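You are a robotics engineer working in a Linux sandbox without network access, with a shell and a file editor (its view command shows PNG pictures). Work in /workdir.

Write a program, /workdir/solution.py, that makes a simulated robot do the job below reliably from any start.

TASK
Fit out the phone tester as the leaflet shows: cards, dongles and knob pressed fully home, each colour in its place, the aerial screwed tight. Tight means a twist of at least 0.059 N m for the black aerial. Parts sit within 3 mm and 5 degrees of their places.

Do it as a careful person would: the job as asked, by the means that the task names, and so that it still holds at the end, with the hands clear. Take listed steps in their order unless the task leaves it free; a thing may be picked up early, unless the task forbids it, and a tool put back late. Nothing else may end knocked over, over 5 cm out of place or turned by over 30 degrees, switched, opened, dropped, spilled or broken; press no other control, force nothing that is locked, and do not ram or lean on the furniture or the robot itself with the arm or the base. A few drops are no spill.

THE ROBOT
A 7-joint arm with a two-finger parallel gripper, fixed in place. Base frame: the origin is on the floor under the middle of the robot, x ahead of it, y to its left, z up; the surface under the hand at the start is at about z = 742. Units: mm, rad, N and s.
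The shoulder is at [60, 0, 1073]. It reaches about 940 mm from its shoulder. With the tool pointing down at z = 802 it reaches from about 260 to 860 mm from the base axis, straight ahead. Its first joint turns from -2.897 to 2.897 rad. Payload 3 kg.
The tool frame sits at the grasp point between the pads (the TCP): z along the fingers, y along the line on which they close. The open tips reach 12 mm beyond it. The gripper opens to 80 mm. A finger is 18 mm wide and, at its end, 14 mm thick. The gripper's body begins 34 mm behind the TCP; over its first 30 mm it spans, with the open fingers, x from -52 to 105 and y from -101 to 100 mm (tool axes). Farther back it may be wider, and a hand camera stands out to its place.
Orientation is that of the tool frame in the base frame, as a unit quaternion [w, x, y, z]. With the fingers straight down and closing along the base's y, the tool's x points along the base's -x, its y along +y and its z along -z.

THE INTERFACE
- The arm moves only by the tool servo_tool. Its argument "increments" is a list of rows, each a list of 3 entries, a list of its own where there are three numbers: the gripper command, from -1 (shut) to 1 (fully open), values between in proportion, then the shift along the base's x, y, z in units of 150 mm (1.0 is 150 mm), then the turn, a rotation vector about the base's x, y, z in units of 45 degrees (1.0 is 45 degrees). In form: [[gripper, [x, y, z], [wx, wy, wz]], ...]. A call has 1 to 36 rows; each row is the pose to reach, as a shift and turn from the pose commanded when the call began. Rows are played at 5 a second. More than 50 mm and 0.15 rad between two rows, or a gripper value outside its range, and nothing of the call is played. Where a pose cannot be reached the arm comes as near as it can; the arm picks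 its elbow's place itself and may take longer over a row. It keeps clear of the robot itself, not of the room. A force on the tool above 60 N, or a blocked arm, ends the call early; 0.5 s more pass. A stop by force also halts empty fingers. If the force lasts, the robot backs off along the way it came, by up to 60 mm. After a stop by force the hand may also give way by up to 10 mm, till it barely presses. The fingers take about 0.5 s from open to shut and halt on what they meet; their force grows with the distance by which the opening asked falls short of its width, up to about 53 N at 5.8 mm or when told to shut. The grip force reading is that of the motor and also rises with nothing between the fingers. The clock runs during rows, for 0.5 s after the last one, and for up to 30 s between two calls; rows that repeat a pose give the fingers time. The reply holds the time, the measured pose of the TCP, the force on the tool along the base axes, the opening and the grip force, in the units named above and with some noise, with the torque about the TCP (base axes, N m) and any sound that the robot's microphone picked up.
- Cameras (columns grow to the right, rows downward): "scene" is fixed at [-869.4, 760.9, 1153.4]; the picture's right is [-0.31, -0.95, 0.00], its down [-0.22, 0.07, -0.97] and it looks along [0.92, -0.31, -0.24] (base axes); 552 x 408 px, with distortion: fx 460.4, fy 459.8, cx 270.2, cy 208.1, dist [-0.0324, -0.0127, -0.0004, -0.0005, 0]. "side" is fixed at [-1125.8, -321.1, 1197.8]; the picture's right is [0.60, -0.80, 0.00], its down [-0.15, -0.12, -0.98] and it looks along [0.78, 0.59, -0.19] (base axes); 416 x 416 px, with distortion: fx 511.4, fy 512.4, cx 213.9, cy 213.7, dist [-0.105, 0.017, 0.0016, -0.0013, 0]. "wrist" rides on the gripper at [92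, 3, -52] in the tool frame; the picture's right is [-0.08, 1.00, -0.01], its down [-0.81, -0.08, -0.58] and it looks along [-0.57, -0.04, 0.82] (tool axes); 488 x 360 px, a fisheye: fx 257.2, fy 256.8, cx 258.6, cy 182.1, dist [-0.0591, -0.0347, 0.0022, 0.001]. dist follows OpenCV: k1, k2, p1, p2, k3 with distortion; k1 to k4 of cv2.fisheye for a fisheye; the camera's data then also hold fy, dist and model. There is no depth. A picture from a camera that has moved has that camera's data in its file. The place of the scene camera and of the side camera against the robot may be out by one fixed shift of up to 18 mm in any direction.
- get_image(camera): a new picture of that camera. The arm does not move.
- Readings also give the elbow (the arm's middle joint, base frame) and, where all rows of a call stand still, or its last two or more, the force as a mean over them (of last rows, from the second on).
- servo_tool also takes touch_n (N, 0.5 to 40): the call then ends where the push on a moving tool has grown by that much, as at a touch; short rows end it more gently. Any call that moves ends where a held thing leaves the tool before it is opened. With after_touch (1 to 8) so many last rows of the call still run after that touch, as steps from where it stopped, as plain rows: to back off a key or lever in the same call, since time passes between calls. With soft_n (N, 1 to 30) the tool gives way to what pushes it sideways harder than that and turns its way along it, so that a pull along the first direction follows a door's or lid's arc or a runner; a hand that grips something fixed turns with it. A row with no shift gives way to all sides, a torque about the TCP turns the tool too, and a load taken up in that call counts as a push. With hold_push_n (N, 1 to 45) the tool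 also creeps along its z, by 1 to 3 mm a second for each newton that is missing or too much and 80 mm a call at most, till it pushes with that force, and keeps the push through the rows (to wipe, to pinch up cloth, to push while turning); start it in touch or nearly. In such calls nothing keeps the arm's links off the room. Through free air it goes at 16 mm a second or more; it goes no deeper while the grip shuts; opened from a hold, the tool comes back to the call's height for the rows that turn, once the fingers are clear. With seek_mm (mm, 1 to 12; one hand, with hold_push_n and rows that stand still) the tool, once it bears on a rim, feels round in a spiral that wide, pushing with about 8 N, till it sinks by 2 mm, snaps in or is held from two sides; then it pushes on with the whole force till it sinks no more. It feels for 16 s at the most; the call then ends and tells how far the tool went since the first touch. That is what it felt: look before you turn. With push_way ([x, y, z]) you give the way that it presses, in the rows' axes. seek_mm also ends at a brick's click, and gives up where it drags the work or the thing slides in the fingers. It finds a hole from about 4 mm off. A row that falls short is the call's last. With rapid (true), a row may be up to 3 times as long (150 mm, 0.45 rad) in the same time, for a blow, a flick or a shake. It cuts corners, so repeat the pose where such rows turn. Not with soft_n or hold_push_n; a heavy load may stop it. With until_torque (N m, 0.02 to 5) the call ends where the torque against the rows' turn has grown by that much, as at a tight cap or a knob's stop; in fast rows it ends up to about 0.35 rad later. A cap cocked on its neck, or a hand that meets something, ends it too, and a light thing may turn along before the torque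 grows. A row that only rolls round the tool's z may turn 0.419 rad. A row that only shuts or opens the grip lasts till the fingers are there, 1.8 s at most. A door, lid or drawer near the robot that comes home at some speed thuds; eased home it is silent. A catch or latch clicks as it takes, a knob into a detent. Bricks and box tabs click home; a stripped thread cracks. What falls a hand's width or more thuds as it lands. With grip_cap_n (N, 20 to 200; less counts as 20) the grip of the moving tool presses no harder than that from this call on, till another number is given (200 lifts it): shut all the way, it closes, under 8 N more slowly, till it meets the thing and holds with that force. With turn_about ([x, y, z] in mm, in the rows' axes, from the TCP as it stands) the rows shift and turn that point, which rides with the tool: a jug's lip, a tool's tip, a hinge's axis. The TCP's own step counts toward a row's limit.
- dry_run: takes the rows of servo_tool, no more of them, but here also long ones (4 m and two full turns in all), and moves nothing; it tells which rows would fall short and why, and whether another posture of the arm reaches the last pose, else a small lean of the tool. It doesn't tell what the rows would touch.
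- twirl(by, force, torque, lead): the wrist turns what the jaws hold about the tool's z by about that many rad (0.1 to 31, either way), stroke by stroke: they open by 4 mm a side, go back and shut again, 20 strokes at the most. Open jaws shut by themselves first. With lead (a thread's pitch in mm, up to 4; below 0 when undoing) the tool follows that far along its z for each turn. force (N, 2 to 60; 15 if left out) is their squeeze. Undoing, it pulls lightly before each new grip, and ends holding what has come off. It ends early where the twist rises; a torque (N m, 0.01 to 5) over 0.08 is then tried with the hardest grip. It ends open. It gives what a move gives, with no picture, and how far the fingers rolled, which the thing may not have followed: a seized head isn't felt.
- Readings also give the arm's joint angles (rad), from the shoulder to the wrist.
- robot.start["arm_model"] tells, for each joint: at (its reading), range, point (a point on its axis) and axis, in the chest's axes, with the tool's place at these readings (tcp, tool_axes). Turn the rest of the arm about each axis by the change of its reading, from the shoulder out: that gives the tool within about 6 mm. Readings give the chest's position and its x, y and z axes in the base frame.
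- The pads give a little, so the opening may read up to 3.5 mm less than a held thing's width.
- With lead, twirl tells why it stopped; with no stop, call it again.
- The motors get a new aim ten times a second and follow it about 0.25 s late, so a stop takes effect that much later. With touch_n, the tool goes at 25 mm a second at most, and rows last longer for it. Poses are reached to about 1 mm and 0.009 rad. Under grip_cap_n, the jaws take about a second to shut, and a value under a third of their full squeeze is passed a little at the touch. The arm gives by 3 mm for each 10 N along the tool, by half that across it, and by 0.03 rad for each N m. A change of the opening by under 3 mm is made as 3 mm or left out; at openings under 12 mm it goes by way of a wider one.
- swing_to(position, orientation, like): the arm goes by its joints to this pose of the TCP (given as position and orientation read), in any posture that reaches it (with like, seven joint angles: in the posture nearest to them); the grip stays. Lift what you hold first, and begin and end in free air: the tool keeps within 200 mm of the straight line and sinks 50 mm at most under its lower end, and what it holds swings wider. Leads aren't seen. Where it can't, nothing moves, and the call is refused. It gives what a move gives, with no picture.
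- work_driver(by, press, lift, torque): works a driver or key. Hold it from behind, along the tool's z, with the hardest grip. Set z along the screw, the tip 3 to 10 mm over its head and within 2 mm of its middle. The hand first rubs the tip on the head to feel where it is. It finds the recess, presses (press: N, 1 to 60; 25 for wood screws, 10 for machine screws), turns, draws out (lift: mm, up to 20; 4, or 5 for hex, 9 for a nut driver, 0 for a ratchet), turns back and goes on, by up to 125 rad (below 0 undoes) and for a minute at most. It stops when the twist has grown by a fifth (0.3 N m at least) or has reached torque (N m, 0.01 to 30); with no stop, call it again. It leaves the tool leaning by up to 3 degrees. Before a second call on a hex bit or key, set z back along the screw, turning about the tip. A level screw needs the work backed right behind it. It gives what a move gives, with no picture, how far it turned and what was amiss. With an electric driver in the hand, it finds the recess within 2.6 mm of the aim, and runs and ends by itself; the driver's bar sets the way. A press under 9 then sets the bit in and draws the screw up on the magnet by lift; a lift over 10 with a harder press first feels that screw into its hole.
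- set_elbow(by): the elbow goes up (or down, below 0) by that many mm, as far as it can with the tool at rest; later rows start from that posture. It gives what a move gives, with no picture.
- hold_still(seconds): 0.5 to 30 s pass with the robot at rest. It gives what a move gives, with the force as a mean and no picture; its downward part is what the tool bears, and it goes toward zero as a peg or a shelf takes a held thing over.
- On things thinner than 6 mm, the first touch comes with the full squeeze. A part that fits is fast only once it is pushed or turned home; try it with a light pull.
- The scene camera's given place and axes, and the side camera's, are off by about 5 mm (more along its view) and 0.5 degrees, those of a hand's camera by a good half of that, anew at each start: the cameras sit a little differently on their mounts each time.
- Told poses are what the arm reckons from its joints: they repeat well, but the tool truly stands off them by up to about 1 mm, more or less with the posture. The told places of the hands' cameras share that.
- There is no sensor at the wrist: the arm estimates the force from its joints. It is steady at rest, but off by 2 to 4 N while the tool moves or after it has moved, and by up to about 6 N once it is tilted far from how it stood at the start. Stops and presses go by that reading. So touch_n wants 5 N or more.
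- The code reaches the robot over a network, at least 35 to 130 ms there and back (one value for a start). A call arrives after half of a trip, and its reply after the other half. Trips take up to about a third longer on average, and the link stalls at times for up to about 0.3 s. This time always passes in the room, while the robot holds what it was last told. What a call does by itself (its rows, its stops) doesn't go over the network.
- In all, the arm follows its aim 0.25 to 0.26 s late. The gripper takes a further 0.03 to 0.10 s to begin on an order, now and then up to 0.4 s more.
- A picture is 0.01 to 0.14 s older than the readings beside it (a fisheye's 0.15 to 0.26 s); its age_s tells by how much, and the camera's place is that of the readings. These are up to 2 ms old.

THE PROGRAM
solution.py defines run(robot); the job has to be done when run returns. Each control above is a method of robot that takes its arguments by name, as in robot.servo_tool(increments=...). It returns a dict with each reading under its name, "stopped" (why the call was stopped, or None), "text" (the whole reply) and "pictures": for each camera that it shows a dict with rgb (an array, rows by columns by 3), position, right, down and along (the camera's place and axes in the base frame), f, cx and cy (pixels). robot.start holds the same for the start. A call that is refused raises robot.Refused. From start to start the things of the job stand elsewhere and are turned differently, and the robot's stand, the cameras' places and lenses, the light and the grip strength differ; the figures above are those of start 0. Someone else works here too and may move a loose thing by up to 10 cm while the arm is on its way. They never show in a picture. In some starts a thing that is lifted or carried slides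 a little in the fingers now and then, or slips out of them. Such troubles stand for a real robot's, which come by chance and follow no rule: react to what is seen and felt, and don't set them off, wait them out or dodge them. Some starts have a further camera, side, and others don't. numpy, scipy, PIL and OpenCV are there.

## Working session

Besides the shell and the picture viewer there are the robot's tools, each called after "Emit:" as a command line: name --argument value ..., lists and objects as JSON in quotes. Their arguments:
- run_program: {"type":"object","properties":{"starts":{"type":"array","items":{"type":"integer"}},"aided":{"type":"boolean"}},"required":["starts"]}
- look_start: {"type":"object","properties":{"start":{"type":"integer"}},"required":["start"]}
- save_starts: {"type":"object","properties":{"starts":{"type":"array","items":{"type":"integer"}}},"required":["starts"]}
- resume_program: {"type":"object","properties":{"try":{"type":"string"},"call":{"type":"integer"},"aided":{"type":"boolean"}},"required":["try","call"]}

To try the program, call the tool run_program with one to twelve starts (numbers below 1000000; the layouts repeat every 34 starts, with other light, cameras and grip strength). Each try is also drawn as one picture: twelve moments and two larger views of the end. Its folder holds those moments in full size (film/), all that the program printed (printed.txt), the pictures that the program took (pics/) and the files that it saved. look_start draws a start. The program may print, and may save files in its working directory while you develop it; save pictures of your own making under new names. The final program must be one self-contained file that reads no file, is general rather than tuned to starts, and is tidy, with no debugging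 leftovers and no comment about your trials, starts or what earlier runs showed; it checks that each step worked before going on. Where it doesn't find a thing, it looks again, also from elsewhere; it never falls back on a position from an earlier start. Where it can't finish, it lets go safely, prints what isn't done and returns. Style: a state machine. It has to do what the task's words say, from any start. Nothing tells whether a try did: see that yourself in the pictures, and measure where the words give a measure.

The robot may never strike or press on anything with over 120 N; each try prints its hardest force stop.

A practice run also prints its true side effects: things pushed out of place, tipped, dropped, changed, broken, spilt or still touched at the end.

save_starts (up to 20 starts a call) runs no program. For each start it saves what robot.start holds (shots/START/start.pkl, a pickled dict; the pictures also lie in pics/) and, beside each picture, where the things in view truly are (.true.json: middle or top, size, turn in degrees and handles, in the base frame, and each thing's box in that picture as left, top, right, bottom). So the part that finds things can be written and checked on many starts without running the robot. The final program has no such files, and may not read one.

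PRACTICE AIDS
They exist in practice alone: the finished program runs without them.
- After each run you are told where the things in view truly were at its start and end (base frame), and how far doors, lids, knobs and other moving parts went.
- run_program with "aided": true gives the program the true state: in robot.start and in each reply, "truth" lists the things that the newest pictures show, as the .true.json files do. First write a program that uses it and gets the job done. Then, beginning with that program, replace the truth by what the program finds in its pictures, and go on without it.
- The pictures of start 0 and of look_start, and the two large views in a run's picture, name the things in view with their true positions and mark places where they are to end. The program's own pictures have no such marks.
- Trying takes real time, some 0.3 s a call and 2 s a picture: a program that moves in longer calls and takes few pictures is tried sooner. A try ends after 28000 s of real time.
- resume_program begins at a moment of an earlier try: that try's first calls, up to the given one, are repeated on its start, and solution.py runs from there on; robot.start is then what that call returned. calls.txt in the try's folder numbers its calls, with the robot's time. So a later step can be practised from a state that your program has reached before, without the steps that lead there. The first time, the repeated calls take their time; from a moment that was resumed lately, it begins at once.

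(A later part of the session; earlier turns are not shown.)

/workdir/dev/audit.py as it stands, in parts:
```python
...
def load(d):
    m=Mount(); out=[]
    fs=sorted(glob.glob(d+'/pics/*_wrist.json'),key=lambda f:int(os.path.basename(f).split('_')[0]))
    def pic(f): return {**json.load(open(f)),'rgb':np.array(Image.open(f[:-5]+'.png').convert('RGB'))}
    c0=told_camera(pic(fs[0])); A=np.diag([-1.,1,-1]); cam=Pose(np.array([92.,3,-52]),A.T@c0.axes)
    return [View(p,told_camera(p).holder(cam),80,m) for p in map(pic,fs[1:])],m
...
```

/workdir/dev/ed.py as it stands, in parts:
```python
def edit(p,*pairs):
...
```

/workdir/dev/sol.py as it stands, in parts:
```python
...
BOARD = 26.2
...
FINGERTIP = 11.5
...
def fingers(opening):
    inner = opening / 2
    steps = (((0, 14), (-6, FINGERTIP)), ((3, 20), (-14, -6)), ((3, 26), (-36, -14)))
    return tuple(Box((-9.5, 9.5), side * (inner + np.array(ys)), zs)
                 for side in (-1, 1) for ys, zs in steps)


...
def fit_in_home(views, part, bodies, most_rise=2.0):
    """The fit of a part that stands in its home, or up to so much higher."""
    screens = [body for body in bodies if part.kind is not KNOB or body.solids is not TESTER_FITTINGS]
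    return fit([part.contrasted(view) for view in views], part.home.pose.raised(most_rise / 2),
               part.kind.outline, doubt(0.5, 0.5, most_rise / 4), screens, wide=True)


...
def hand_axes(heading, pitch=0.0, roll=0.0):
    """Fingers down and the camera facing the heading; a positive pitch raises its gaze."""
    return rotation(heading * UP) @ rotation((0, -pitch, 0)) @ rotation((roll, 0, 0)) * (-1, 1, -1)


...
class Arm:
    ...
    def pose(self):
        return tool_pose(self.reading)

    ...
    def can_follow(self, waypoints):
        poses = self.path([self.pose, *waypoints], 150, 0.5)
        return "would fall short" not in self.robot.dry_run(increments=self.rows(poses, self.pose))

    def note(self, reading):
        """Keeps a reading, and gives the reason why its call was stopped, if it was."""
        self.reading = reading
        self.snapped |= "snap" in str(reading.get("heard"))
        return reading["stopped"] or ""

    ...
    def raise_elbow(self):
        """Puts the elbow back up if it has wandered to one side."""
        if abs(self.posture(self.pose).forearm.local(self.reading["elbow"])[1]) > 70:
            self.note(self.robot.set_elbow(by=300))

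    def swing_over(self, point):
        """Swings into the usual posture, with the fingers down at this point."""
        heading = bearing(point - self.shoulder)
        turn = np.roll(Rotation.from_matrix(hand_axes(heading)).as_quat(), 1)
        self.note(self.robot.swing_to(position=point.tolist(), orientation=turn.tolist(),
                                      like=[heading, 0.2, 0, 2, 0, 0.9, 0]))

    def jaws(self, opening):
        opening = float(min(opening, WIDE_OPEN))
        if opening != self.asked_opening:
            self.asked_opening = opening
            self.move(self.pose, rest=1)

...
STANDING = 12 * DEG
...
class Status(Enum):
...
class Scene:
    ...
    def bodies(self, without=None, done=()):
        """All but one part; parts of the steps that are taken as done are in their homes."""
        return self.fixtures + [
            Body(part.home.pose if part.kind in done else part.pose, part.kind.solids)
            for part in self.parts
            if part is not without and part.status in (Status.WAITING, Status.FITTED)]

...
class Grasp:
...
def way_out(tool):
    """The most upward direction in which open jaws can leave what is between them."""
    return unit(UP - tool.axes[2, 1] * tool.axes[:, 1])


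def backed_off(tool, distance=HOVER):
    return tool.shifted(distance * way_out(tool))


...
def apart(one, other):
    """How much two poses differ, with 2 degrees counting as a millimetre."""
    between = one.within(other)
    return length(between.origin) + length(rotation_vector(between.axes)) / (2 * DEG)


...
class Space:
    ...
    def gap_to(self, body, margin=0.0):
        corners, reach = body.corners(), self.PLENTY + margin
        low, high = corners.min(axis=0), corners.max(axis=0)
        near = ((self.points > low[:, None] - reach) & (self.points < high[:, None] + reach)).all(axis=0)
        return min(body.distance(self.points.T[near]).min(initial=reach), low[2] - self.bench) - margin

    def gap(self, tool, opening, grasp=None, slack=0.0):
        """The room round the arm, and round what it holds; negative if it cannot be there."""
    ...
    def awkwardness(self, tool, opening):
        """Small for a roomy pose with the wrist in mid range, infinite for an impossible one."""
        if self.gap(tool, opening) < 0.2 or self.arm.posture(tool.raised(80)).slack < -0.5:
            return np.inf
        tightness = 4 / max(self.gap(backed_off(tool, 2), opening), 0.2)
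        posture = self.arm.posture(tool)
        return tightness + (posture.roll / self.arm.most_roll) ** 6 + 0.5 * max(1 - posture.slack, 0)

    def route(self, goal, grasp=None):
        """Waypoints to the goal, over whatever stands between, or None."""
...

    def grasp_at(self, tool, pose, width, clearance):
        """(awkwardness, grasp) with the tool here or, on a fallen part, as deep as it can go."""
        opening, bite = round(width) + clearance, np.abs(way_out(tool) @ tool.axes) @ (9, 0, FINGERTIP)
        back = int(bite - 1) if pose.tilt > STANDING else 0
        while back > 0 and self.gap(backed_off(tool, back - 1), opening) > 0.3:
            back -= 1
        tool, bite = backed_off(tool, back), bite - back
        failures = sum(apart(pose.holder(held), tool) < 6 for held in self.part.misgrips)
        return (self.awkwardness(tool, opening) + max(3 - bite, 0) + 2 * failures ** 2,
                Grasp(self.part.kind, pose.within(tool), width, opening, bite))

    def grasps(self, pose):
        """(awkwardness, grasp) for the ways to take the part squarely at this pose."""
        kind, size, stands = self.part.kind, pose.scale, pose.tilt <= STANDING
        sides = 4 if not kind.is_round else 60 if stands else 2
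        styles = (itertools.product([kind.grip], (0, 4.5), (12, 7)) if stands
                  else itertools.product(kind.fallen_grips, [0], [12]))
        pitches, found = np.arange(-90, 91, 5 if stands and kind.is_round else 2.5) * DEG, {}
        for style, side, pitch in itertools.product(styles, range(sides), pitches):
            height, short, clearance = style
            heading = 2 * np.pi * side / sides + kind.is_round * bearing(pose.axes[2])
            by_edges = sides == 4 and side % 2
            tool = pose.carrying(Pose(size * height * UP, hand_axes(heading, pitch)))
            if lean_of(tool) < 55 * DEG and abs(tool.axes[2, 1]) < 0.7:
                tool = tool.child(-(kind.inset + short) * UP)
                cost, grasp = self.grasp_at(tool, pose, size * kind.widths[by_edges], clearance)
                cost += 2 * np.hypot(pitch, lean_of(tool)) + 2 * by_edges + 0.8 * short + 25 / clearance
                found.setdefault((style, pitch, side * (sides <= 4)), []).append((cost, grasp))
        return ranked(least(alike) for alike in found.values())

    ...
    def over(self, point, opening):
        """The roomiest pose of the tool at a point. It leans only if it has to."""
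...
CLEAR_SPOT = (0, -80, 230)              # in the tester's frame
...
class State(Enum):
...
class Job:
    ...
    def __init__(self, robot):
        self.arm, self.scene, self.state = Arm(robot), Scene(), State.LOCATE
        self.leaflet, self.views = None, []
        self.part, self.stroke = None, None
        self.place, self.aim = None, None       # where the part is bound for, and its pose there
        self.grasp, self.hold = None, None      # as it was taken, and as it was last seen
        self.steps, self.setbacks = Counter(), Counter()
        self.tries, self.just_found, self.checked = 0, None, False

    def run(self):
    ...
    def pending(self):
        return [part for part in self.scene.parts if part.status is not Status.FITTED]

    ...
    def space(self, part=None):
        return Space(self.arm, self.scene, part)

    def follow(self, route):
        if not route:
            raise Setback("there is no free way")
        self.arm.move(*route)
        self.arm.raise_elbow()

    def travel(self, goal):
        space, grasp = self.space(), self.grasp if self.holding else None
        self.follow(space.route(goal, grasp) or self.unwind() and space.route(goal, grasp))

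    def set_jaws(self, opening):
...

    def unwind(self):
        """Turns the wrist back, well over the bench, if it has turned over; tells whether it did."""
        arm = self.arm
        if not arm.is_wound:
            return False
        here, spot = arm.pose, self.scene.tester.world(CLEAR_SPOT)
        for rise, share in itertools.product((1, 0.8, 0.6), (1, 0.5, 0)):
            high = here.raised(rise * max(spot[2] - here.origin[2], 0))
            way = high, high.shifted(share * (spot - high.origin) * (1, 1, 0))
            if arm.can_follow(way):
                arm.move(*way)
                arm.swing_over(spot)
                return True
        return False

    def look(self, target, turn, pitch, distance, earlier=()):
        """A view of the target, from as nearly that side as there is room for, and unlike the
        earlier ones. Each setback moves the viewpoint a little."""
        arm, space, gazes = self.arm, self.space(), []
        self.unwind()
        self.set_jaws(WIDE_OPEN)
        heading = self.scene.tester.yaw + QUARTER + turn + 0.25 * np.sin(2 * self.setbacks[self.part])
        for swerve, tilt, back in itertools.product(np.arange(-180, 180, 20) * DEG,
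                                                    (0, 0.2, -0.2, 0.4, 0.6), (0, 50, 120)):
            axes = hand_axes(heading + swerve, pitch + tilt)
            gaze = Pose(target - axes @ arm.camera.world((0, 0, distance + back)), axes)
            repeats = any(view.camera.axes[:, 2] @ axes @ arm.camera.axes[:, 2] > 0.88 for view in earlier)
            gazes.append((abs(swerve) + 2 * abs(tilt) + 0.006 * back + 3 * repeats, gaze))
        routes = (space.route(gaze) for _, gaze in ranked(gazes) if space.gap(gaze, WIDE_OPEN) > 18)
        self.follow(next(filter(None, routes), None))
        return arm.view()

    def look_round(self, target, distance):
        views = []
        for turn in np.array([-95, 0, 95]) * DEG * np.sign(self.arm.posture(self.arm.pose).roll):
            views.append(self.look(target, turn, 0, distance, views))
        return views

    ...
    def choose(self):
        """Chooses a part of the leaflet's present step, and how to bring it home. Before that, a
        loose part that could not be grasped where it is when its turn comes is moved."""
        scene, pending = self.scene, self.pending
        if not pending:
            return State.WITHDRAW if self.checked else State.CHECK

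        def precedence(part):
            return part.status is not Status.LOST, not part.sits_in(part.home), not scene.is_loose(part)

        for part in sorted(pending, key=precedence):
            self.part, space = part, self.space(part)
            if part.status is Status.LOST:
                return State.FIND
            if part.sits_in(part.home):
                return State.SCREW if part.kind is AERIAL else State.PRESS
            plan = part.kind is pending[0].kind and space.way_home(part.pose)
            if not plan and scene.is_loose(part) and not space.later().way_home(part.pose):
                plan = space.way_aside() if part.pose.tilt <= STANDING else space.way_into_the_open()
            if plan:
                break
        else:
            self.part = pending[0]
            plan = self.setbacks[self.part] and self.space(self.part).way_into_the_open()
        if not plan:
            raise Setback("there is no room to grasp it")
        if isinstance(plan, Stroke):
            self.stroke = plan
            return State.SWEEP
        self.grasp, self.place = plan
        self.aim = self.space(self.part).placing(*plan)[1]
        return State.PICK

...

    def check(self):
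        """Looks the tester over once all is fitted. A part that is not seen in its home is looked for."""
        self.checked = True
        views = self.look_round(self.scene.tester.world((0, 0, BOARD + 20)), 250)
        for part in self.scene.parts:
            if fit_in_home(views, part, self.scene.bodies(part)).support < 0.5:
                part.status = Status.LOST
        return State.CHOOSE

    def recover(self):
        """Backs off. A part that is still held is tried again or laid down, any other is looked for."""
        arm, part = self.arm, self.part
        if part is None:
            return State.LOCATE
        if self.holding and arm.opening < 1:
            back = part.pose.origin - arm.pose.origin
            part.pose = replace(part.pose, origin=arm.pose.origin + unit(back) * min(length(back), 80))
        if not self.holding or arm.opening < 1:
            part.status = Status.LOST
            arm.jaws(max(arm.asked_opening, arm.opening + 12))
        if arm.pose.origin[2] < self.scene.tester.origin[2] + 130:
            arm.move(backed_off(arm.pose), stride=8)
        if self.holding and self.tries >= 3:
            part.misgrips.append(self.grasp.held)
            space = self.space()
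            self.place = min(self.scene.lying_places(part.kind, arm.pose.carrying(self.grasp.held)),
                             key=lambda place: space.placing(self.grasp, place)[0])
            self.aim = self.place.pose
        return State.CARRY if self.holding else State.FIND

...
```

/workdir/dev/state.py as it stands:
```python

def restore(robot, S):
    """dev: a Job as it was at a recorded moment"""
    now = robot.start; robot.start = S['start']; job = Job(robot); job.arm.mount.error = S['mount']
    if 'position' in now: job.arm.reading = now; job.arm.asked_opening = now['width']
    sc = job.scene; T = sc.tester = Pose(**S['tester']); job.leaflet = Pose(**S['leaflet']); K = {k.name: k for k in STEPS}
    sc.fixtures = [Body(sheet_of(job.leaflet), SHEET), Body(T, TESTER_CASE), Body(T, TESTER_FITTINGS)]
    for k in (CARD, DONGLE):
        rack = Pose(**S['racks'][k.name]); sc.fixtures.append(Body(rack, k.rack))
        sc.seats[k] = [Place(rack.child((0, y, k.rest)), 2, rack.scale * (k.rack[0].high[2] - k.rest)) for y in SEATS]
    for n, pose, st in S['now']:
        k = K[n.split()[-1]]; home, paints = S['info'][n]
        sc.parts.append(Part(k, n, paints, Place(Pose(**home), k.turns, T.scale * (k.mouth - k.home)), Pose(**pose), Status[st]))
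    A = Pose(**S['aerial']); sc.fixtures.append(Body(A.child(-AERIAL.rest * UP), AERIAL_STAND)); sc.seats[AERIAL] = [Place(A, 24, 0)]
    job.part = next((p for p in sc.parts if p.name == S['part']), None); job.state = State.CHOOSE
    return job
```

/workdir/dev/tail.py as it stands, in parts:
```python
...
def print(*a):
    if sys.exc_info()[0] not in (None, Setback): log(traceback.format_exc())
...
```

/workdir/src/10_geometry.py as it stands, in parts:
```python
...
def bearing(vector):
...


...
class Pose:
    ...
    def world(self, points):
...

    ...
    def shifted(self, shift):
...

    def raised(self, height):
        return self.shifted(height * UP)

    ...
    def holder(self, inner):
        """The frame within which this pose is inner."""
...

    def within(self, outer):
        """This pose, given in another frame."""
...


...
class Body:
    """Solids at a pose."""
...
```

View /workdir/v/a.png

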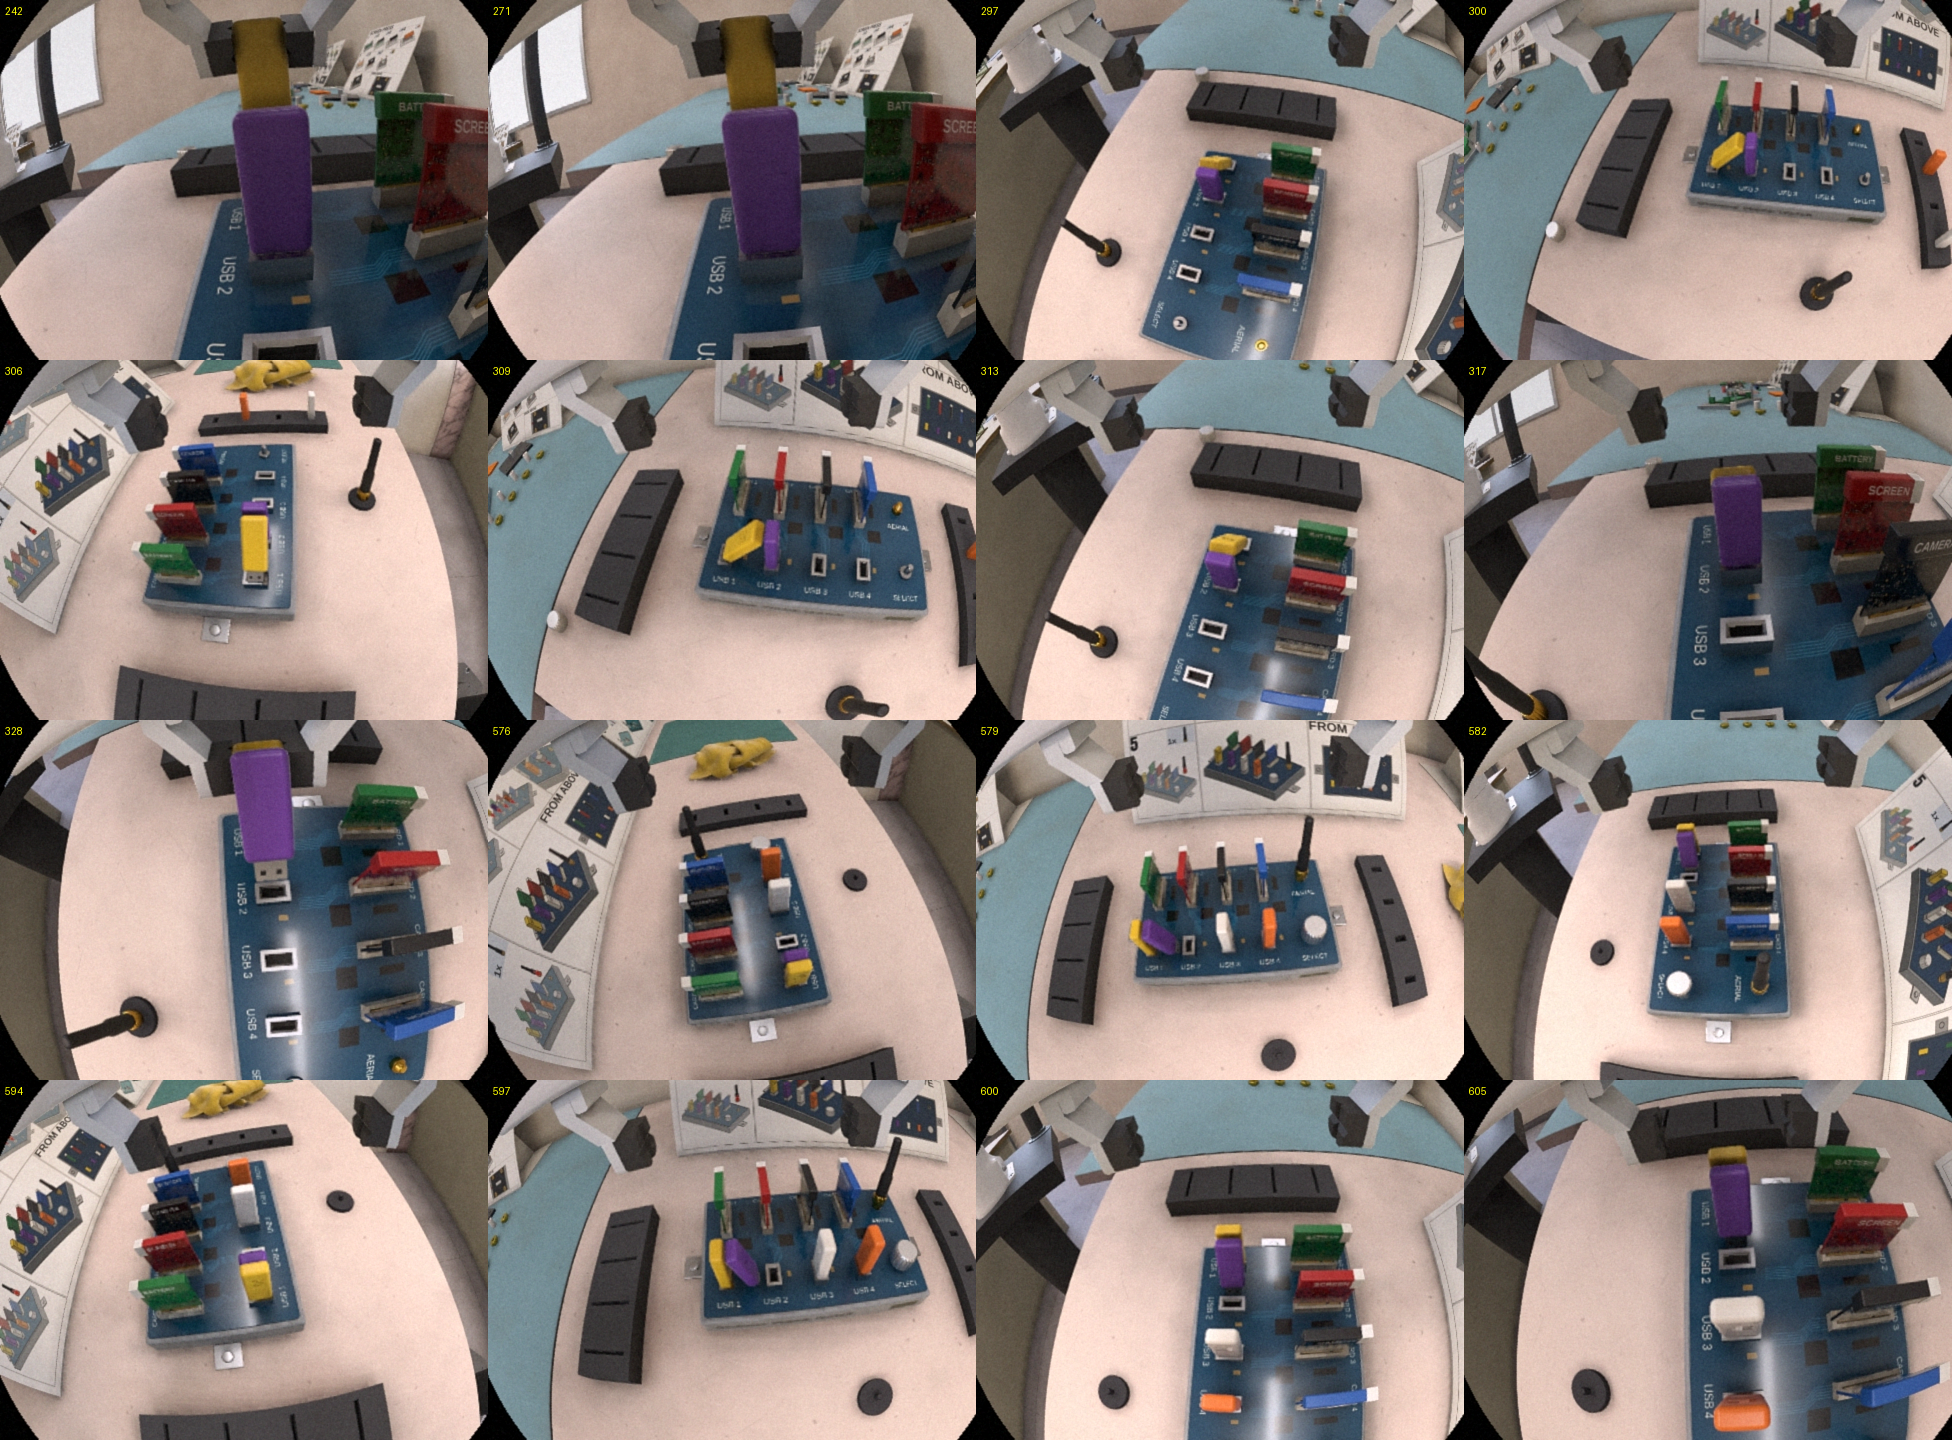

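```bash
cd /workdir
cat src/20_models.py; cat dev/ed.py; cat dev/res.py; cat dev/cases.py
```

```text
# ---------------------------------------------------------------------------------------------
# The things of the job at their nominal size. Each frame has its origin under the thing's middle.
# ---------------------------------------------------------------------------------------------

ROUGH_BENCH_HEIGHT = 742.0

# The tester: x runs along its rows of sockets, y from the dongles' row to the cards' row.
BOARD = 26.2
BOARD_SIZE = (192.0, 122.0)
COLUMNS = (-76.0, -40.0, -4.0, 32.0)
CARD_ROW, DONGLE_ROW = 30.0, -34.0
SHAFT, STUD = (74.0, -30.0), (74.0, 36.0)
CARD_SOCKETS = tuple(Box.upright(9.2, 37.7, BOARD, BOARD + 9.4, x, CARD_ROW) for x in COLUMNS)
USB_SOCKETS = tuple(Box.upright(11.2, 18.7, BOARD, BOARD + 10.2, x, DONGLE_ROW) for x in COLUMNS)
TESTER_CASE = (Box.upright(200, 130, 0, BOARD), Box.upright(240, 24, 0, 5))
TESTER_FITTINGS = (*CARD_SOCKETS, *USB_SOCKETS, Box.upright(8, 8, BOARD, BOARD + 16.5, *SHAFT),
                   Box.upright(8, 8, BOARD, BOARD + 15, *STUD))

# The racks: y runs along the row of seats.
SEATS = (-69.0, -23.0, 23.0, 69.0)
CARD_RACK = (Box.upright(55.7, 183.6, 0, 24.3),)
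DONGLE_RACK = (Box.upright(39.7, 183.5, 0, 16.5),)

# The leaflet: x runs along its foot; its drawings are given on the leaning sheet.
LEAFLET_SLOPE = 60 * DEG
SHEET = (Box((-224, 224), (0, 325), (-2, 0)),)
PLAN_MIDDLE, PLAN_SCALE = (134.75, 73.5), 0.6
DARK_DRAWINGS = (rectangle(*PLAN_MIDDLE, 119.5, 78),
                 [(-99, 81), (-99, 69), (1, 23), (46, 66), (46, 78), (-55, 122)],
                 [(-212, 218), (-142, 188), (-112, 215), (-112, 223), (-177, 252)])

# Colours as they look beside paper of this brightness.
PAPER = 235
CARD_COLOURS = {"green": (53, 105, 70), "red": (140, 56, 58),
                "black": (52, 53, 55), "blue": (58, 84, 145)}
DONGLE_COLOURS = {"yellow": (200, 172, 60), "orange": (198, 104, 54),
                  "white": (215, 215, 210), "purple": (98, 66, 140)}
BLACK, WHITE, GOLD, STEEL = (45, 45, 46), (215, 215, 205), (175, 130, 50), (170, 172, 180)


@dataclass(frozen=True, eq=False)
class Kind:
    """A kind of part. It stands along z, and is widest along x; a card's tab is at +x."""
    name: str
    solids: tuple
    paints: tuple        # of the solids; None is the part's own colour
    outline: Callable    # as it stands
    grip: float          # height of the grasp point over the foot of a part that stands,
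    fallen_grips: tuple  # and of one that has fallen over
    widths: tuple        # between the jaws, when they close along y and along x
    turns: int           # in so many equal turns it fits its place
    rest: float          # height of its foot over the bench where it waits,
    mouth: float         # where it first meets its place on the tester,
    home: float          # and where it is fully home
    entered: float       # so near to a place, it no longer stands on the rim
    inset: float = 0.0   # how far beyond the TCP the grasp point lies
    rack: tuple = ()
    palette: dict = None

    @property
    def top(self):
        return self.solids[0].high[2]

    @property
    def middle(self):
        return (self.top + (len(self.solids) > 1) * self.solids[-1].high[2]) / 2 * UP

    @property
    def is_round(self):
        return self.widths[0] == self.widths[1]

    def whole_outline(self, eye):
        """The outline in any pose. Of the knob it has the faces' rims and the bore as well."""
        lines, slant = [outline_of(self.solids)(eye)], unit(eye - self.middle)[2]
        if self is KNOB and abs(slant) > 0.3:
            rim = ring(*self.solids[0].ends[int(slant > 0)], ANY_TONE, 26)
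            lines += [rim.only(rim.outward @ eye > 11)] + [ring(2.7, 0, DARKER, 16)] * int(slant < 0)
        return Edges.join(lines)

    def settled(self, pose, height):
        """How the part comes to rest when it is let go at this pose on a level of this height."""
        middle = pose.world(self.middle)
        for _ in range(4):
            faces = ConvexHull(Body(pose, self.solids).corners() - middle).equations
            pose = pose.turned(swing(faces[(faces[:, 2] / faces[:, 3]).argmax(), :3], -UP), middle)
        return pose.raised(height - Body(pose, self.solids).corners()[:, 2].min())


def ring(radius, height, tone, count):
    ways = towards(np.linspace(0, 2 * np.pi, count, endpoint=False))
    return Edges.of(radius * ways + height * UP, np.cross(UP, ways), ways, tone)


def knob_outline(eye):
    """The near rim of the knob's top, which may look like the bench but is paler than its side."""
    rim = ring(10.2, 15.7, PALER, 44 * int(unit(eye - 16 * UP)[2] > 0.2))
    return rim.only(rim.outward @ eye > 11)


CARD_SOLIDS = (Box.upright(40.2, 6.9, 39.3, 48.8), Box((13.3, 20.2), (-3.7, 3.7), (38, 49.6)),
               Box.upright(39.4, 1.6, 9, 39.3), Box.upright(30, 1.6, 0, 9))
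DONGLE_SOLIDS = (Box.upright(17.5, 8.2, 10.8, 48.9), Box.upright(12, 4.5, 0, 10.8))
AERIAL_SOLIDS = (Cylinder(4.6, 31, 77, 3.8), Cylinder(5.7, 9, 31), Cylinder(6.8, 0, 9))

CARD = Kind("card", CARD_SOLIDS, (None, WHITE, None, GOLD), outline_of(CARD_SOLIDS),
            grip=44.5, fallen_grips=(44, 49), widths=(7, 40), turns=1,
            rest=4.3, mouth=BOARD + 9.4, home=BOARD + 1, entered=6.5,
            rack=CARD_RACK, palette=CARD_COLOURS)
DONGLE = Kind("dongle", DONGLE_SOLIDS, (None, STEEL), outline_of(DONGLE_SOLIDS),
              grip=43, fallen_grips=(36, 44), widths=(9, 18), turns=2,
              rest=6.5, mouth=BOARD + 10.2, home=BOARD + 1, entered=7.5,
              rack=DONGLE_RACK, palette=DONGLE_COLOURS)
KNOB = Kind("knob", (Cylinder(11, 0, 16, 10),), (STEEL,), knob_outline,
            grip=11, fallen_grips=(11,), widths=(21.5, 21.5), turns=24,
            rest=0, mouth=BOARD + 16.5, home=BOARD + 4.5, entered=6, inset=6.5)
AERIAL = Kind("aerial", AERIAL_SOLIDS, (BLACK, BLACK, GOLD), outline_of(AERIAL_SOLIDS[:2], DARKER),
              grip=68, fallen_grips=(42, 56, 68), widths=(8.5, 8.5), turns=24,
              rest=5, mouth=BOARD + 15, home=BOARD + 6, entered=4.5)
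AERIAL_STAND = (Cylinder(16, 0, 4),)
THREAD_PITCH = 0.7


def top_rim(box, tone, spacing):
    return Edges.polygon(rectangle(*box.middle[:2], *2 * box.half[:2]), box.high[2], tone, spacing)


def tester_outline(eye):
    """The blue board has little red in it, and more blue than its chips."""
    lines = [Edges.polygon(rectangle(0, 0, *BOARD_SIZE), BOARD, (-1, 0, 0), 9)]
    for x, slot, usb in zip(COLUMNS, CARD_SOCKETS, USB_SOCKETS):
        rim = top_rim(slot, (1, 0, 0), 3)
        lines += [rim.only(((eye - rim.points) * rim.outward).sum(axis=1) < 0),
                  top_rim(usb, (1, 0, 0), 3),
                  Edges.polygon(rectangle(x + 14.8, 3.8, 12.6, 12.5), BOARD, (1, 0, -1), 4)]
    edges = Edges.join(lines)
    covered = np.any([box.hides(eye, edges.points, 1) for box in CARD_SOCKETS + USB_SOCKETS], axis=0)
    return edges.only(~covered | (edges.points[:, 2] > BOARD + 1))


def sheet_of(leaflet):
    return replace(leaflet, axes=leaflet.axes @ rotation((LEAFLET_SLOPE, 0, 0)))


def leaflet_outline(_eye):
    flat = Edges.join(Edges.polygon(corners, 0, DARKER, 6) for corners in DARK_DRAWINGS)
    return flat.placed(sheet_of(Pose.level((0, 0, 0))))


# The hand, in the tool's frame, and the forearm, along whose x the wrist lies.
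FINGERTIP = 11.5


@lru_cache
def fingers(opening):
    inner = opening / 2
    steps = (((0, 14), (-6, FINGERTIP)), ((3, 20), (-14, -6)), ((3, 26), (-36, -14)))
    return tuple(Box((-9.5, 9.5), side * (inner + np.array(ys)), zs)
                 for side in (-1, 1) for ys, zs in steps)


PALM = (Box((-21, 21), (-97, 97), (-42, -35)), Box((-26, 26), (-101, 101), (-100, -41)))
HAND = (*PALM, Box((-52, 0), (-23, 23), (-90, -45)), Box((-72, 0), (-72, 72), (-130, -98)),
        Box((-55, 55), (-55, 55), (-260, -100)),
        Box((0, 70), (-14, 14), (-125, -75)), Box((70, 100), (-14, 14), (-100, -58)))
CAMERA_RADIUS = 18.0
FOREARM = tuple(Box((-280, end), (-130, 130), (-half, half))
                for end, half in ((20, 58), (37, 48), (48, 37), (54, 20)))


def edit(p,*pairs):
    import glob
    p=glob.glob('/workdir/src/'+p+'*')[0] if p.isdigit() else p
    s=open(p).read()
    for a,b in pairs:
        if isinstance(a,tuple): i=s.index(a[0]); j=s.index(a[1],i) if a[1] else len(s); s=s[:i]+b+s[j:]
        else: assert a in s,a; s=s.replace(a,b)
    open(p,'w').write(s)
from util import *
import base64,zlib,sol
exec(open('/workdir/dev/state.py').read())
def state(run,n):
    D=pickle.load(open(f'/workdir/runs/{run}/rec.pkl','rb')); st=dict(D['start']); st.pop('truth',0)
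    st['pictures']={'wrist':{k:v for k,v in st['pictures']['wrist'].items() if k!='rgb'}}
    rs=[r for r in D['rec'] if r['parts']]; r=[r for r in rs if r['n']<=n][-1]
    info={p[1]:(p[2],p[5]) for p in D['parts']}; info.update({q['part']:(q['home'],q['paints']) for q in rs})
    return dict(start=st,mount=D['mount'],tester=D['tester'],leaflet=D['leaflet'],racks=D['racks'],now=r['parts'],part=r['part'],info=info,aerial=rs[0]['parts'][-1][1])
def job_at(run,n):
    S=state(run,n)
    class FR:
        start=S['start']
        def dry_run(s,increments): return {}
    return restore(FR(),S)
if __name__=='__main__':   # res.py RUN N [< extra code defining setup(job)]
    S=state(sys.argv[1],int(sys.argv[2])); b=base64.b64encode(zlib.compress(pickle.dumps(S))).decode()
    tail=open('/workdir/dev/tail.py').read().replace('job = Job(Spy(robot)); JOB.append(job);','job = restore(Spy(robot), SAVED); JOB.append(job);').replace('        job.run()\n        while','        setup(job); job.run()\n        while')
    open('/workdir/solution.py','w').write(open('/workdir/dev/sol.py').read()+open('/workdir/dev/state.py').read()+tail+f'\nimport base64, zlib\nSAVED = pickle.loads(zlib.decompress(base64.b64decode("{b}")))\nDROP = {{}}\ndef setup(job): pass\n'+sys.stdin.read())
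# collects the first found pose of each fallen part -> cases.pkl ; case(i) rebuilds a job
from sim import *
def collect(pat):
    out=[]
    for R in runs(pat):
        n=int(R.name.split('_start')[1].split('_')[0]); seen=[]
        homes={V.part:V.home for V in R.V if V.part}; first=next((V for V in R.V if V.parts),None)
        for A,B in zip(R.V,R.V[1:]):
            if A.state=='FIND' and B.visit!=A.visit and B.part==A.part and A.part in A.truth:
                P=B.pose; m=P.world(A.kind.top/2*UP)
                if length(m-A.truth[A.part]['centre'])>3 or any(length(m-q)<8 for q in seen) or P.tilt<.2: continue
                seen.append(m); now={a:(b,c) for a,b,c in A.parts}
                parts=[(a,b,vars(homes[a]) if a in homes else None,*now.get(a,(None,'FITTED'))) for a,b,c in first.parts]
                out.append(dict(name=R.name,n=n,part=A.part,pose=vars(P),parts=parts,tester=R.d['tester'],leaflet=R.d['leaflet'],racks=R.d['racks'],end={p[1]:p[2] for p in R.d['parts']}))
    return out
def case(c):
    job=Job(FakeRobot(c['n']%34)); sc=job.scene; T=sc.tester=Pose(**c['tester']); K={k.name:k for k in STEPS}
    sc.fixtures=[Body(sheet_of(Pose(**c['leaflet'])),SHEET),Body(T,TESTER_CASE),Body(T,TESTER_FITTINGS)]
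    for k in (CARD,DONGLE):
        rack=Pose(**c['racks'][k.name]); sc.fixtures.append(Body(rack,k.rack)); sc.seats[k]=[Place(rack.child((0,y,k.rest)),2,T.scale*(k.rack[0].high[2]-k.rest)) for y in SEATS]
    for name,p0,home,pose,st in c['parts']:
        k=K[name.split()[-1]]; H=Pose(**(home or c['end'][name])); q=Part(k,name,None,Place(H,k.turns,T.scale*(k.mouth-k.home)),H if st=='FITTED' else Pose(**pose),Status.FITTED if st=='FITTED' else Status.WAITING); sc.parts.append(q)
        if name==c['part']: p=q; q.pose=Pose(**c['pose'])
    sc.fixtures.append(Body(Pose(**p0).child(-5*UP),AERIAL_STAND)); sc.seats[AERIAL]=[Place(Pose(**p0),24,0)]
    m=p.pose.world(p.kind.top/2*UP); put(job.arm,Pose(T.world((0,-60,170)),hand_axes(bearing(m-job.arm.shoulder))))
    return job,p,T.local(m),round(bearing(p.pose.axes[:,2]@T.axes)/DEG)
if __name__=='__main__':
    if len(sys.argv)==2: C=collect(sys.argv[1]); pickle.dump(C,open('cases.pkl','wb')); print(len(C))
    else:
        C=pickle.load(open('cases.pkl','rb'))
        for i in range(*map(int,sys.argv[1:4])):
            job,p,u,h=case(C[i]); t=time.time(); tl=round(p.pose.tilt/DEG),round(np.arcsin(abs(p.pose.axes[2,0]))/DEG); r=round(length((p.pose.origin-job.arm.shoulder)[:2]))
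            o=play(job,lambda j:p.sits_in(p.home),7)
            print(i,C[i]['n'],p.kind.name,u.round().astype(int),h,tl,r,*[s.replace('there is no room to grasp it','').replace(p.name,'') for s in o],round(time.time()-t),flush=True)
```

```bash
cd /workdir && cat runs/042_start238/printed.txt | cut -c1-200; awk '{print $4}' runs/042_start238/calls.txt | uniq -c | head -30; python3 - <<'E'
import pickle,glob,numpy as np
for f in sorted(glob.glob('/workdir/shots/*/start.pkl'),key=lambda f:int(f.split('/')[-2])):
    s=pickle.load(open(f,'rb')); q=np.array(s['joint angles'])
    if abs(q[2])>.25 or abs(q[4])>.25: print(f.split('/')[-2],q,s['elbow'],s['position'])
print(s['arm_model']['range'])
E
```

```text
SURVEY bench: the arm fell short
SURVEY bench: it found no way there; nothing moved
SURVEY bench: it found no way there; nothing moved
SURVEY bench: it found no way there; nothing moved
SURVEY bench: it found no way there; nothing moved
SURVEY bench: it found no way there; nothing moved
SURVEY bench: it found no way there; nothing moved
SURVEY bench: it found no way there; nothing moved
SURVEY bench: it found no way there; nothing moved
SURVEY bench: it found no way there; nothing moved
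WITHDRAW bench: it found no way there; nothing moved
Not done: everything.
      1 get_image
    110 dry_run
      1 servo_tool
      1 get_image
      3 dry_run
      1 servo_tool
      1 get_image
      3 dry_run
      1 servo_tool
      1 get_image
      3 dry_run
      1 servo_tool
      1 get_image
      3 dry_run
      1 servo_tool
      1 get_image
      3 dry_run
      1 servo_tool
      1 get_image
      3 dry_run
      1 servo_tool
      1 get_image
      3 dry_run
      1 servo_tool
      1 get_image
      3 dry_run
      1 servo_tool
      1 get_image
      3 dry_run
      1 servo_tool
3 [ 1.114 -0.354  0.466  2.498  0.19   0.972  1.445] [9.0, -20.2, 1394.9] [49.8, 429.3, 1038.5]
6 [ 1.147 -0.49   0.494  2.524  0.257  1.072  1.464] [-11.0, -61.2, 1386.0] [17.7, 401.8, 1065.2]
7 [ 1.045 -0.428  0.653  2.412  0.288  1.094  1.518] [-19.1, -37.1, 1388.0] [-18.4, 429.4, 1075.3]
11 [ 0.478 -0.297 -0.909  2.381 -0.284  0.965 -0.246] [50.9, -78.0, 1390.1] [480.8, -209.2, 1029.5]
20 [ 0.702 -0.218  0.998  2.316  0.223  0.956  1.559] [-4.0, 37.0, 1391.1] [-16.7, 485.7, 1028.8]
22 [ 1.185 -0.374  0.401  2.625  0.187  0.871  1.44 ] [12.9, -28.9, 1394.9] [54.9, 403.3, 1002.7]
25 [ 1.333 -0.056  0.323  2.353  0.024  0.843  1.639] [49.0, 65.0, 1393.0] [17.7, 493.3, 992.1]
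29 [ 0.983 -0.314  0.784  2.555  0.298  0.836  1.536] [-12.0, -3.0, 1392.1] [-21.7, 423.5, 985.2]
30 [ 0.867 -0.408  0.784  2.299  0.311  1.161  1.478] [-31.0, -17.0, 1386.1] [-13.2, 454.1, 1097.4]
34 [ 0.972 -0.73   0.969  2.346  0.602  1.316  1.628] [-95.0, -107.1, 1340.0] [-168.3, 366.9, 1102.1]
212 [ 1.585 -0.026  0.45   2.299  0.016  0.867  2.025] [23.1, 65.0, 1391.0] [-168.6, 454.7, 998.2]
238 [ 0.895 -0.827  0.979  2.503  0.696  1.269  1.445] [-119.9, -115.0, 1321.0] [-110.5, 361.4, 1059.6]
[[-2.86234, 2.86234], [-1.72788, 1.72788], [-2.86234, 2.86234], [0.10472, 3.03687], [-2.86234, 2.86234], [-0.57596, 3.12414], [-3.64774, 2.07694]]
```

```bash
cd /workdir/dev && python3 - <<'E'
from ed import edit
edit('50',(('    def swing_over','    def jaws'),'''    def swing_over(self, point):
        """Swings into the usual posture, with the fingers down at this point; tells whether it could."""
        heading = bearing(point - self.shoulder)
        turn = np.roll(Rotation.from_matrix(hand_axes(heading)).as_quat(), 1)
        try:
            self.note(self.robot.swing_to(position=point.tolist(), orientation=turn.tolist(),
                                          like=[heading, 0.2, 0, 2, 0, 0.9, 0]))
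        except self.robot.Refused:
            return False
        return True

'''))
edit('70',('''        self.follow(space.route(goal, grasp) or self.unwind() and space.route(goal, grasp))
''','''        route = space.route(goal, grasp)
        if not route:
            self.unwind()
        self.follow(route or space.route(goal, grasp))
'''),
(('    def unwind','    def look(self'),'''    def unwind(self):
        """Puts the elbow up, and turns the wrist back, well over the bench, if it has turned over."""
        arm, tester, here = self.arm, self.scene.tester, self.arm.pose
        arm.raise_elbow()
        spot = tester.world(CLEAR_SPOT) if tester else here.origin
        for rise, share in itertools.product((1, 0.8, 0.6), (1, 0.5, 0)):
            high = here.raised(rise * max(spot[2] - here.origin[2], 0))
            way = high, high.shifted(share * (spot - high.origin) * (1, 1, 0))
            if arm.is_wound and arm.can_follow(way):
                self.follow(way)
                if arm.swing_over(spot):
                    return

'''),
('''        self.tries, self.just_found, self.checked = 0, None, False
''','''        self.tries, self.just_found = 0, None
        self.unchecked = None                   # the step in which parts were moved since the last check
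'''),
('''        if not pending:
            return State.WITHDRAW if self.checked else State.CHECK
''','''        step = pending[0].kind if pending else None
        if self.unchecked not in (None, step):
            return State.CHECK
        if not pending:
            return State.WITHDRAW
'''),
('plan = part.kind is pending[0].kind and','plan = part.kind is step and'),
('''        if isinstance(plan, Stroke):
''','''        self.unchecked = step
        if isinstance(plan, Stroke):
'''),
(('    def check','    def recover'),'''    def check(self):
        """Looks the tester over after a step. A fitted part that is not seen in its home is looked for."""
        scene = self.scene
        views = self.look_round(scene.tester.world((0, 0, BOARD + 20)), 250)
        for part in scene.parts:
            if part.status is Status.FITTED and fit_in_home(views, part, scene.bodies(part)).support < 0.5:
                part.status = Status.LOST
        self.unchecked = None
        return State.CHOOSE

'''))
edit('60',(('    def grasp_at','    def grasps'),'''    def grasp_at(self, tool, pose, width, clearance):
        """(awkwardness, grasp) with the tool here or, on a fallen part, as deep as it can go."""
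        def takes_it_alone(back):
            return self.gap_to(Body(backed_off(tool, back), fingers(max(round(width) - 4, 0)))) > 0

        opening, bite = round(width) + clearance, np.abs(way_out(tool) @ tool.axes) @ (9, 0, FINGERTIP)
        back = int(bite - 1) if pose.tilt > STANDING else 0
        while back > 0 and self.gap(backed_off(tool, back - 1), opening) > 0.3 and takes_it_alone(back - 1):
            back -= 1
        deepest, bite = backed_off(tool, back), bite - back
        cost = self.awkwardness(deepest, opening) if takes_it_alone(back) else np.inf
        failures = sum(apart(pose.holder(held), deepest) < 6 for held in self.part.misgrips)
        return (cost + max(3 - bite, 0) + 2 * failures ** 2,
                Grasp(self.part.kind, pose.within(deepest), width, opening, bite))

'''))
E
cd /workdir && grep -n "checked" dev/state.py dev/sim.py dev/tail.py; sed -n '/^class Box/,/^class Cylinder/p' src/10_geometry.py; cat dev/sim.py dev/par.sh; dev/build.sh dev/tail.py
```

```text
class Box:
    def __init__(self, xs, ys, zs):
        self.low, self.high = np.sort(np.array([xs, ys, zs], float), axis=1).T
        self.middle, self.half = (self.low + self.high) / 2, (self.high - self.low) / 2
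        self.corners = np.array(list(itertools.product(xs, ys, zs)), float)

    @staticmethod
    def upright(width, depth, foot, top, x=0.0, y=0.0):
        return Box((x - width / 2, x + width / 2), (y - depth / 2, y + depth / 2), (foot, top))

    def distance(self, points):
        beyond = np.array([np.abs(points[..., i] - self.middle[i]) - self.half[i] for i in range(3)])
        return np.linalg.norm(np.maximum(beyond, 0), axis=0) + np.minimum(beyond.max(axis=0), 0)

    def surface(self, spacing):
        ticks = [np.linspace(a, b, int((b - a) / spacing) + 2) for a, b in zip(self.low, self.high)]
        points = np.stack(np.meshgrid(*ticks), axis=-1).reshape(-1, 3)
        return points[self.distance(points) > -1e-6]

    def facets(self, spacing):
        """Small patches of the faces: their middles, and their normals scaled by their areas."""
        counts = np.ceil(2 * self.half / spacing).astype(int)
        cell = 2 * self.half / counts
        for index, axis, side in itertools.product(np.ndindex(*counts), range(3), (-1, 1)):
            if not 0 <= index[axis] + side < counts[axis]:
                normal = side * np.eye(3)[axis]
                yield self.low + cell * (index + (normal + 1) / 2), normal * cell.prod() / cell[axis]

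    def entry(self, eye, rays, margin=0.0):
        """The multiple of each ray at which it meets the box; infinite if it misses."""
        first, second = (np.array([(side[..., i] / (rays[..., i] + 1e-9)) for i in range(3)])
                         for side in (self.low - margin - eye, self.high + margin - eye))
        enter, leave = np.minimum(first, second).max(axis=0), np.maximum(first, second).min(axis=0)
        return np.where((enter < leave) & (leave > 0), enter, np.inf)

    def hides(self, eye, points, margin):
        return self.entry(eye, points - eye, margin) < 1

    def outline(self, eye, tone=ANY_TONE, spacing=2.5):
        lines, basis = [], np.eye(3)
        for axis, i, j in itertools.product(range(3), (-1, 1), (-1, 1)):
            one, other = i * basis[axis - 1], j * basis[axis - 2]
            middle = self.middle + (one + other) * self.half
            if ((eye - middle) @ one > 0) != ((eye - middle) @ other > 0):
                half = basis[axis] * self.half
                lines.append(Edges.line(middle - half, middle + half, one + other, tone, spacing))
        return Edges.join(lines)


class Cylinder(Box):
from util import *
from cam import truth
class FakeRobot:
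    Refused=KeyError
    def __init__(s,n): s.start=pickle.load(open(f'/workdir/shots/{n}/start.pkl','rb'))
    def dry_run(s,increments): assert len(increments)<=36; return {}
def put(arm,P):
    x,y,z,w=Rotation.from_matrix(P.axes).as_quat(); arm.reading={**arm.reading,'position':P.origin,'orientation':[w,x,y,z]}
def make(n,back=165):
    th={short(k):v for k,v in truth(n).items()}; job=Job(FakeRobot(n)); sc=job.scene
    C={k:np.array([v['centre'] for m,v in th.items() if m.endswith(k.name)]) for k in STEPS}
    s=length(C[CARD][:,None]-C[CARD]).max()/138; a,b=C[CARD].mean(0),C[DONGLE].mean(0)
    T=Pose.level(a,bearing(b-a),s).child((190,20,-29)); sc.tester=T
    sc.fixtures=[Body(sheet_of(T.child((20,max(back,T.local(C[KNOB][0])[1]+80),0))),SHEET),Body(T,TESTER_CASE),Body(T,TESTER_FITTINGS)]
    rng=np.random.default_rng(n)
    def add(k,name,pose,spot,turn=0): sc.parts.append(Part(k,name,None,Place(T.child((*spot,k.home),turn),k.turns,s*(k.mouth-k.home)),pose))
    for k,x,row in ((CARD,-190,CARD_ROW),(DONGLE,180,DONGLE_ROW)):
        rack=T.child((x,-20,0)); sc.fixtures.append(Body(rack,k.rack)); sc.seats[k]=[Place(rack.child((0,y,k.rest)),2,s*(k.rack[0].high[2]-k.rest)) for y in SEATS]
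        for c,i in enumerate(rng.permutation(4)): add(k,f'{k.name[0]}{i}{c}',sc.seats[k][i].pose.child(yaw=np.pi*rng.integers(2)),(COLUMNS[c],row),QUARTER)
    for k,spot in ((KNOB,SHAFT),(AERIAL,STUD)): add(k,k.name,Pose.level([*C[k][0][:2],T.origin[2]+s*k.rest],T.yaw,s),spot)
    sc.fixtures.append(Body(sc.parts[-1].pose.child(-5*UP),AERIAL_STAND)); sc.seats[AERIAL]=[Place(sc.parts[-1].pose,24,0)]
    return job
def play(job,until=None,steps=25):
    sc,arm,o=job.scene,job.arm,[]
    for _ in range(steps):
        if until and until(job): break
        try: st=job.choose()
        except Setback as e:
            job.setbacks[job.part]+=1
            if job.setbacks[job.part]<2: continue
            o.append(f'FAIL {job.part.name} {e}'); break
        if st in (State.WITHDRAW,State.CHECK): break
        p=job.part
        if st is State.SCREW:
            t=job.space(p).over(p.home.pose.world(AERIAL.grip*UP),20); p.status=Status.FITTED
            if t.axes[2,2]>-.99999: o.append('lean%.1f'%(np.arccos(-t.axes[2,2])/DEG))
            continue
        if st.name=='SWEEP':
            a=job.stroke.start; b=a.shifted(job.stroke.shift); p.pose=p.pose.shifted(b.origin-a.origin-5*unit(b.origin-a.origin)); o.append(f'{p.name}:{"drag" if job.stroke.drags else "push"}%d'%length(b.origin-a.origin)); put(arm,b.raised(HOVER))
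            while Space(arm,sc,p).gap_to(Body(p.pose.raised(-1),p.kind.solids))>0: p.pose=p.pose.raised(-1)
            continue
        g,pl=job.grasp,job.place; tool=p.pose.holder(g.held); arm.reading={**arm.reading,'width':g.opening+18}
        if not job.space().route(backed_off(tool)): o.append('NOROUTE1 '+p.name)
        put(arm,tool.raised(HOVER)); p.status=Status.HELD; arm.reading['width']=g.width
        t2=job.aim.holder(g.held); g1,g2=(job.space().gap(t,g.opening) for t in (tool,t2))
        if min(g1,g2)<1.5 or g.opening-g.width<9: o.append('%s(gap %.1f %.1f cl%d)'%(p.name,g1,g2,g.opening-round(g.width)))
        if not job.space().route(t2.raised(pl.depth+16),g): o.append('NOROUTE2 '+p.name)
        put(arm,backed_off(t2)); p.pose=t2.carrying(g.held); p.status=Status.FITTED if pl is p.home and p.kind is not AERIAL else Status.WAITING
        if pl.pose.tilt>STANDING: p.pose=p.kind.settled(p.pose,sc.tester.origin[2]); o.append('w%d,b%d'%(g.width,g.bite))
        pitch=round(np.arctan2(-g.held.axes[0,2],-g.held.axes[2,2])/DEG); edge=g.width>1.2*p.kind.widths[0]
        if abs(pitch)>=15 or pl is not p.home or (edge and p.kind is CARD): o.append(f"{p.name}:{pitch}{'E'*int(edge)}{'' if pl is p.home else '>lie' if pl.pose.tilt>1 else '>rest'}")
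    return o
if __name__=='__main__':
    for n in range(*map(int,sys.argv[1:4])):
        t=time.time(); print(n,*play(make(n)),round(time.time()-t),flush=True)
export OMP_NUM_THREADS=1 OPENBLAS_NUM_THREADS=1; (timeout ${TO:-560} python3 $1 $2 $3 2 $4 > /tmp/a.txt 2>&1 &  timeout ${TO:-560} python3 $1 $(($2+1)) $3 2 $4 > /tmp/b.txt 2>&1; wait); sort -n -s /tmp/a.txt /tmp/b.txt
```

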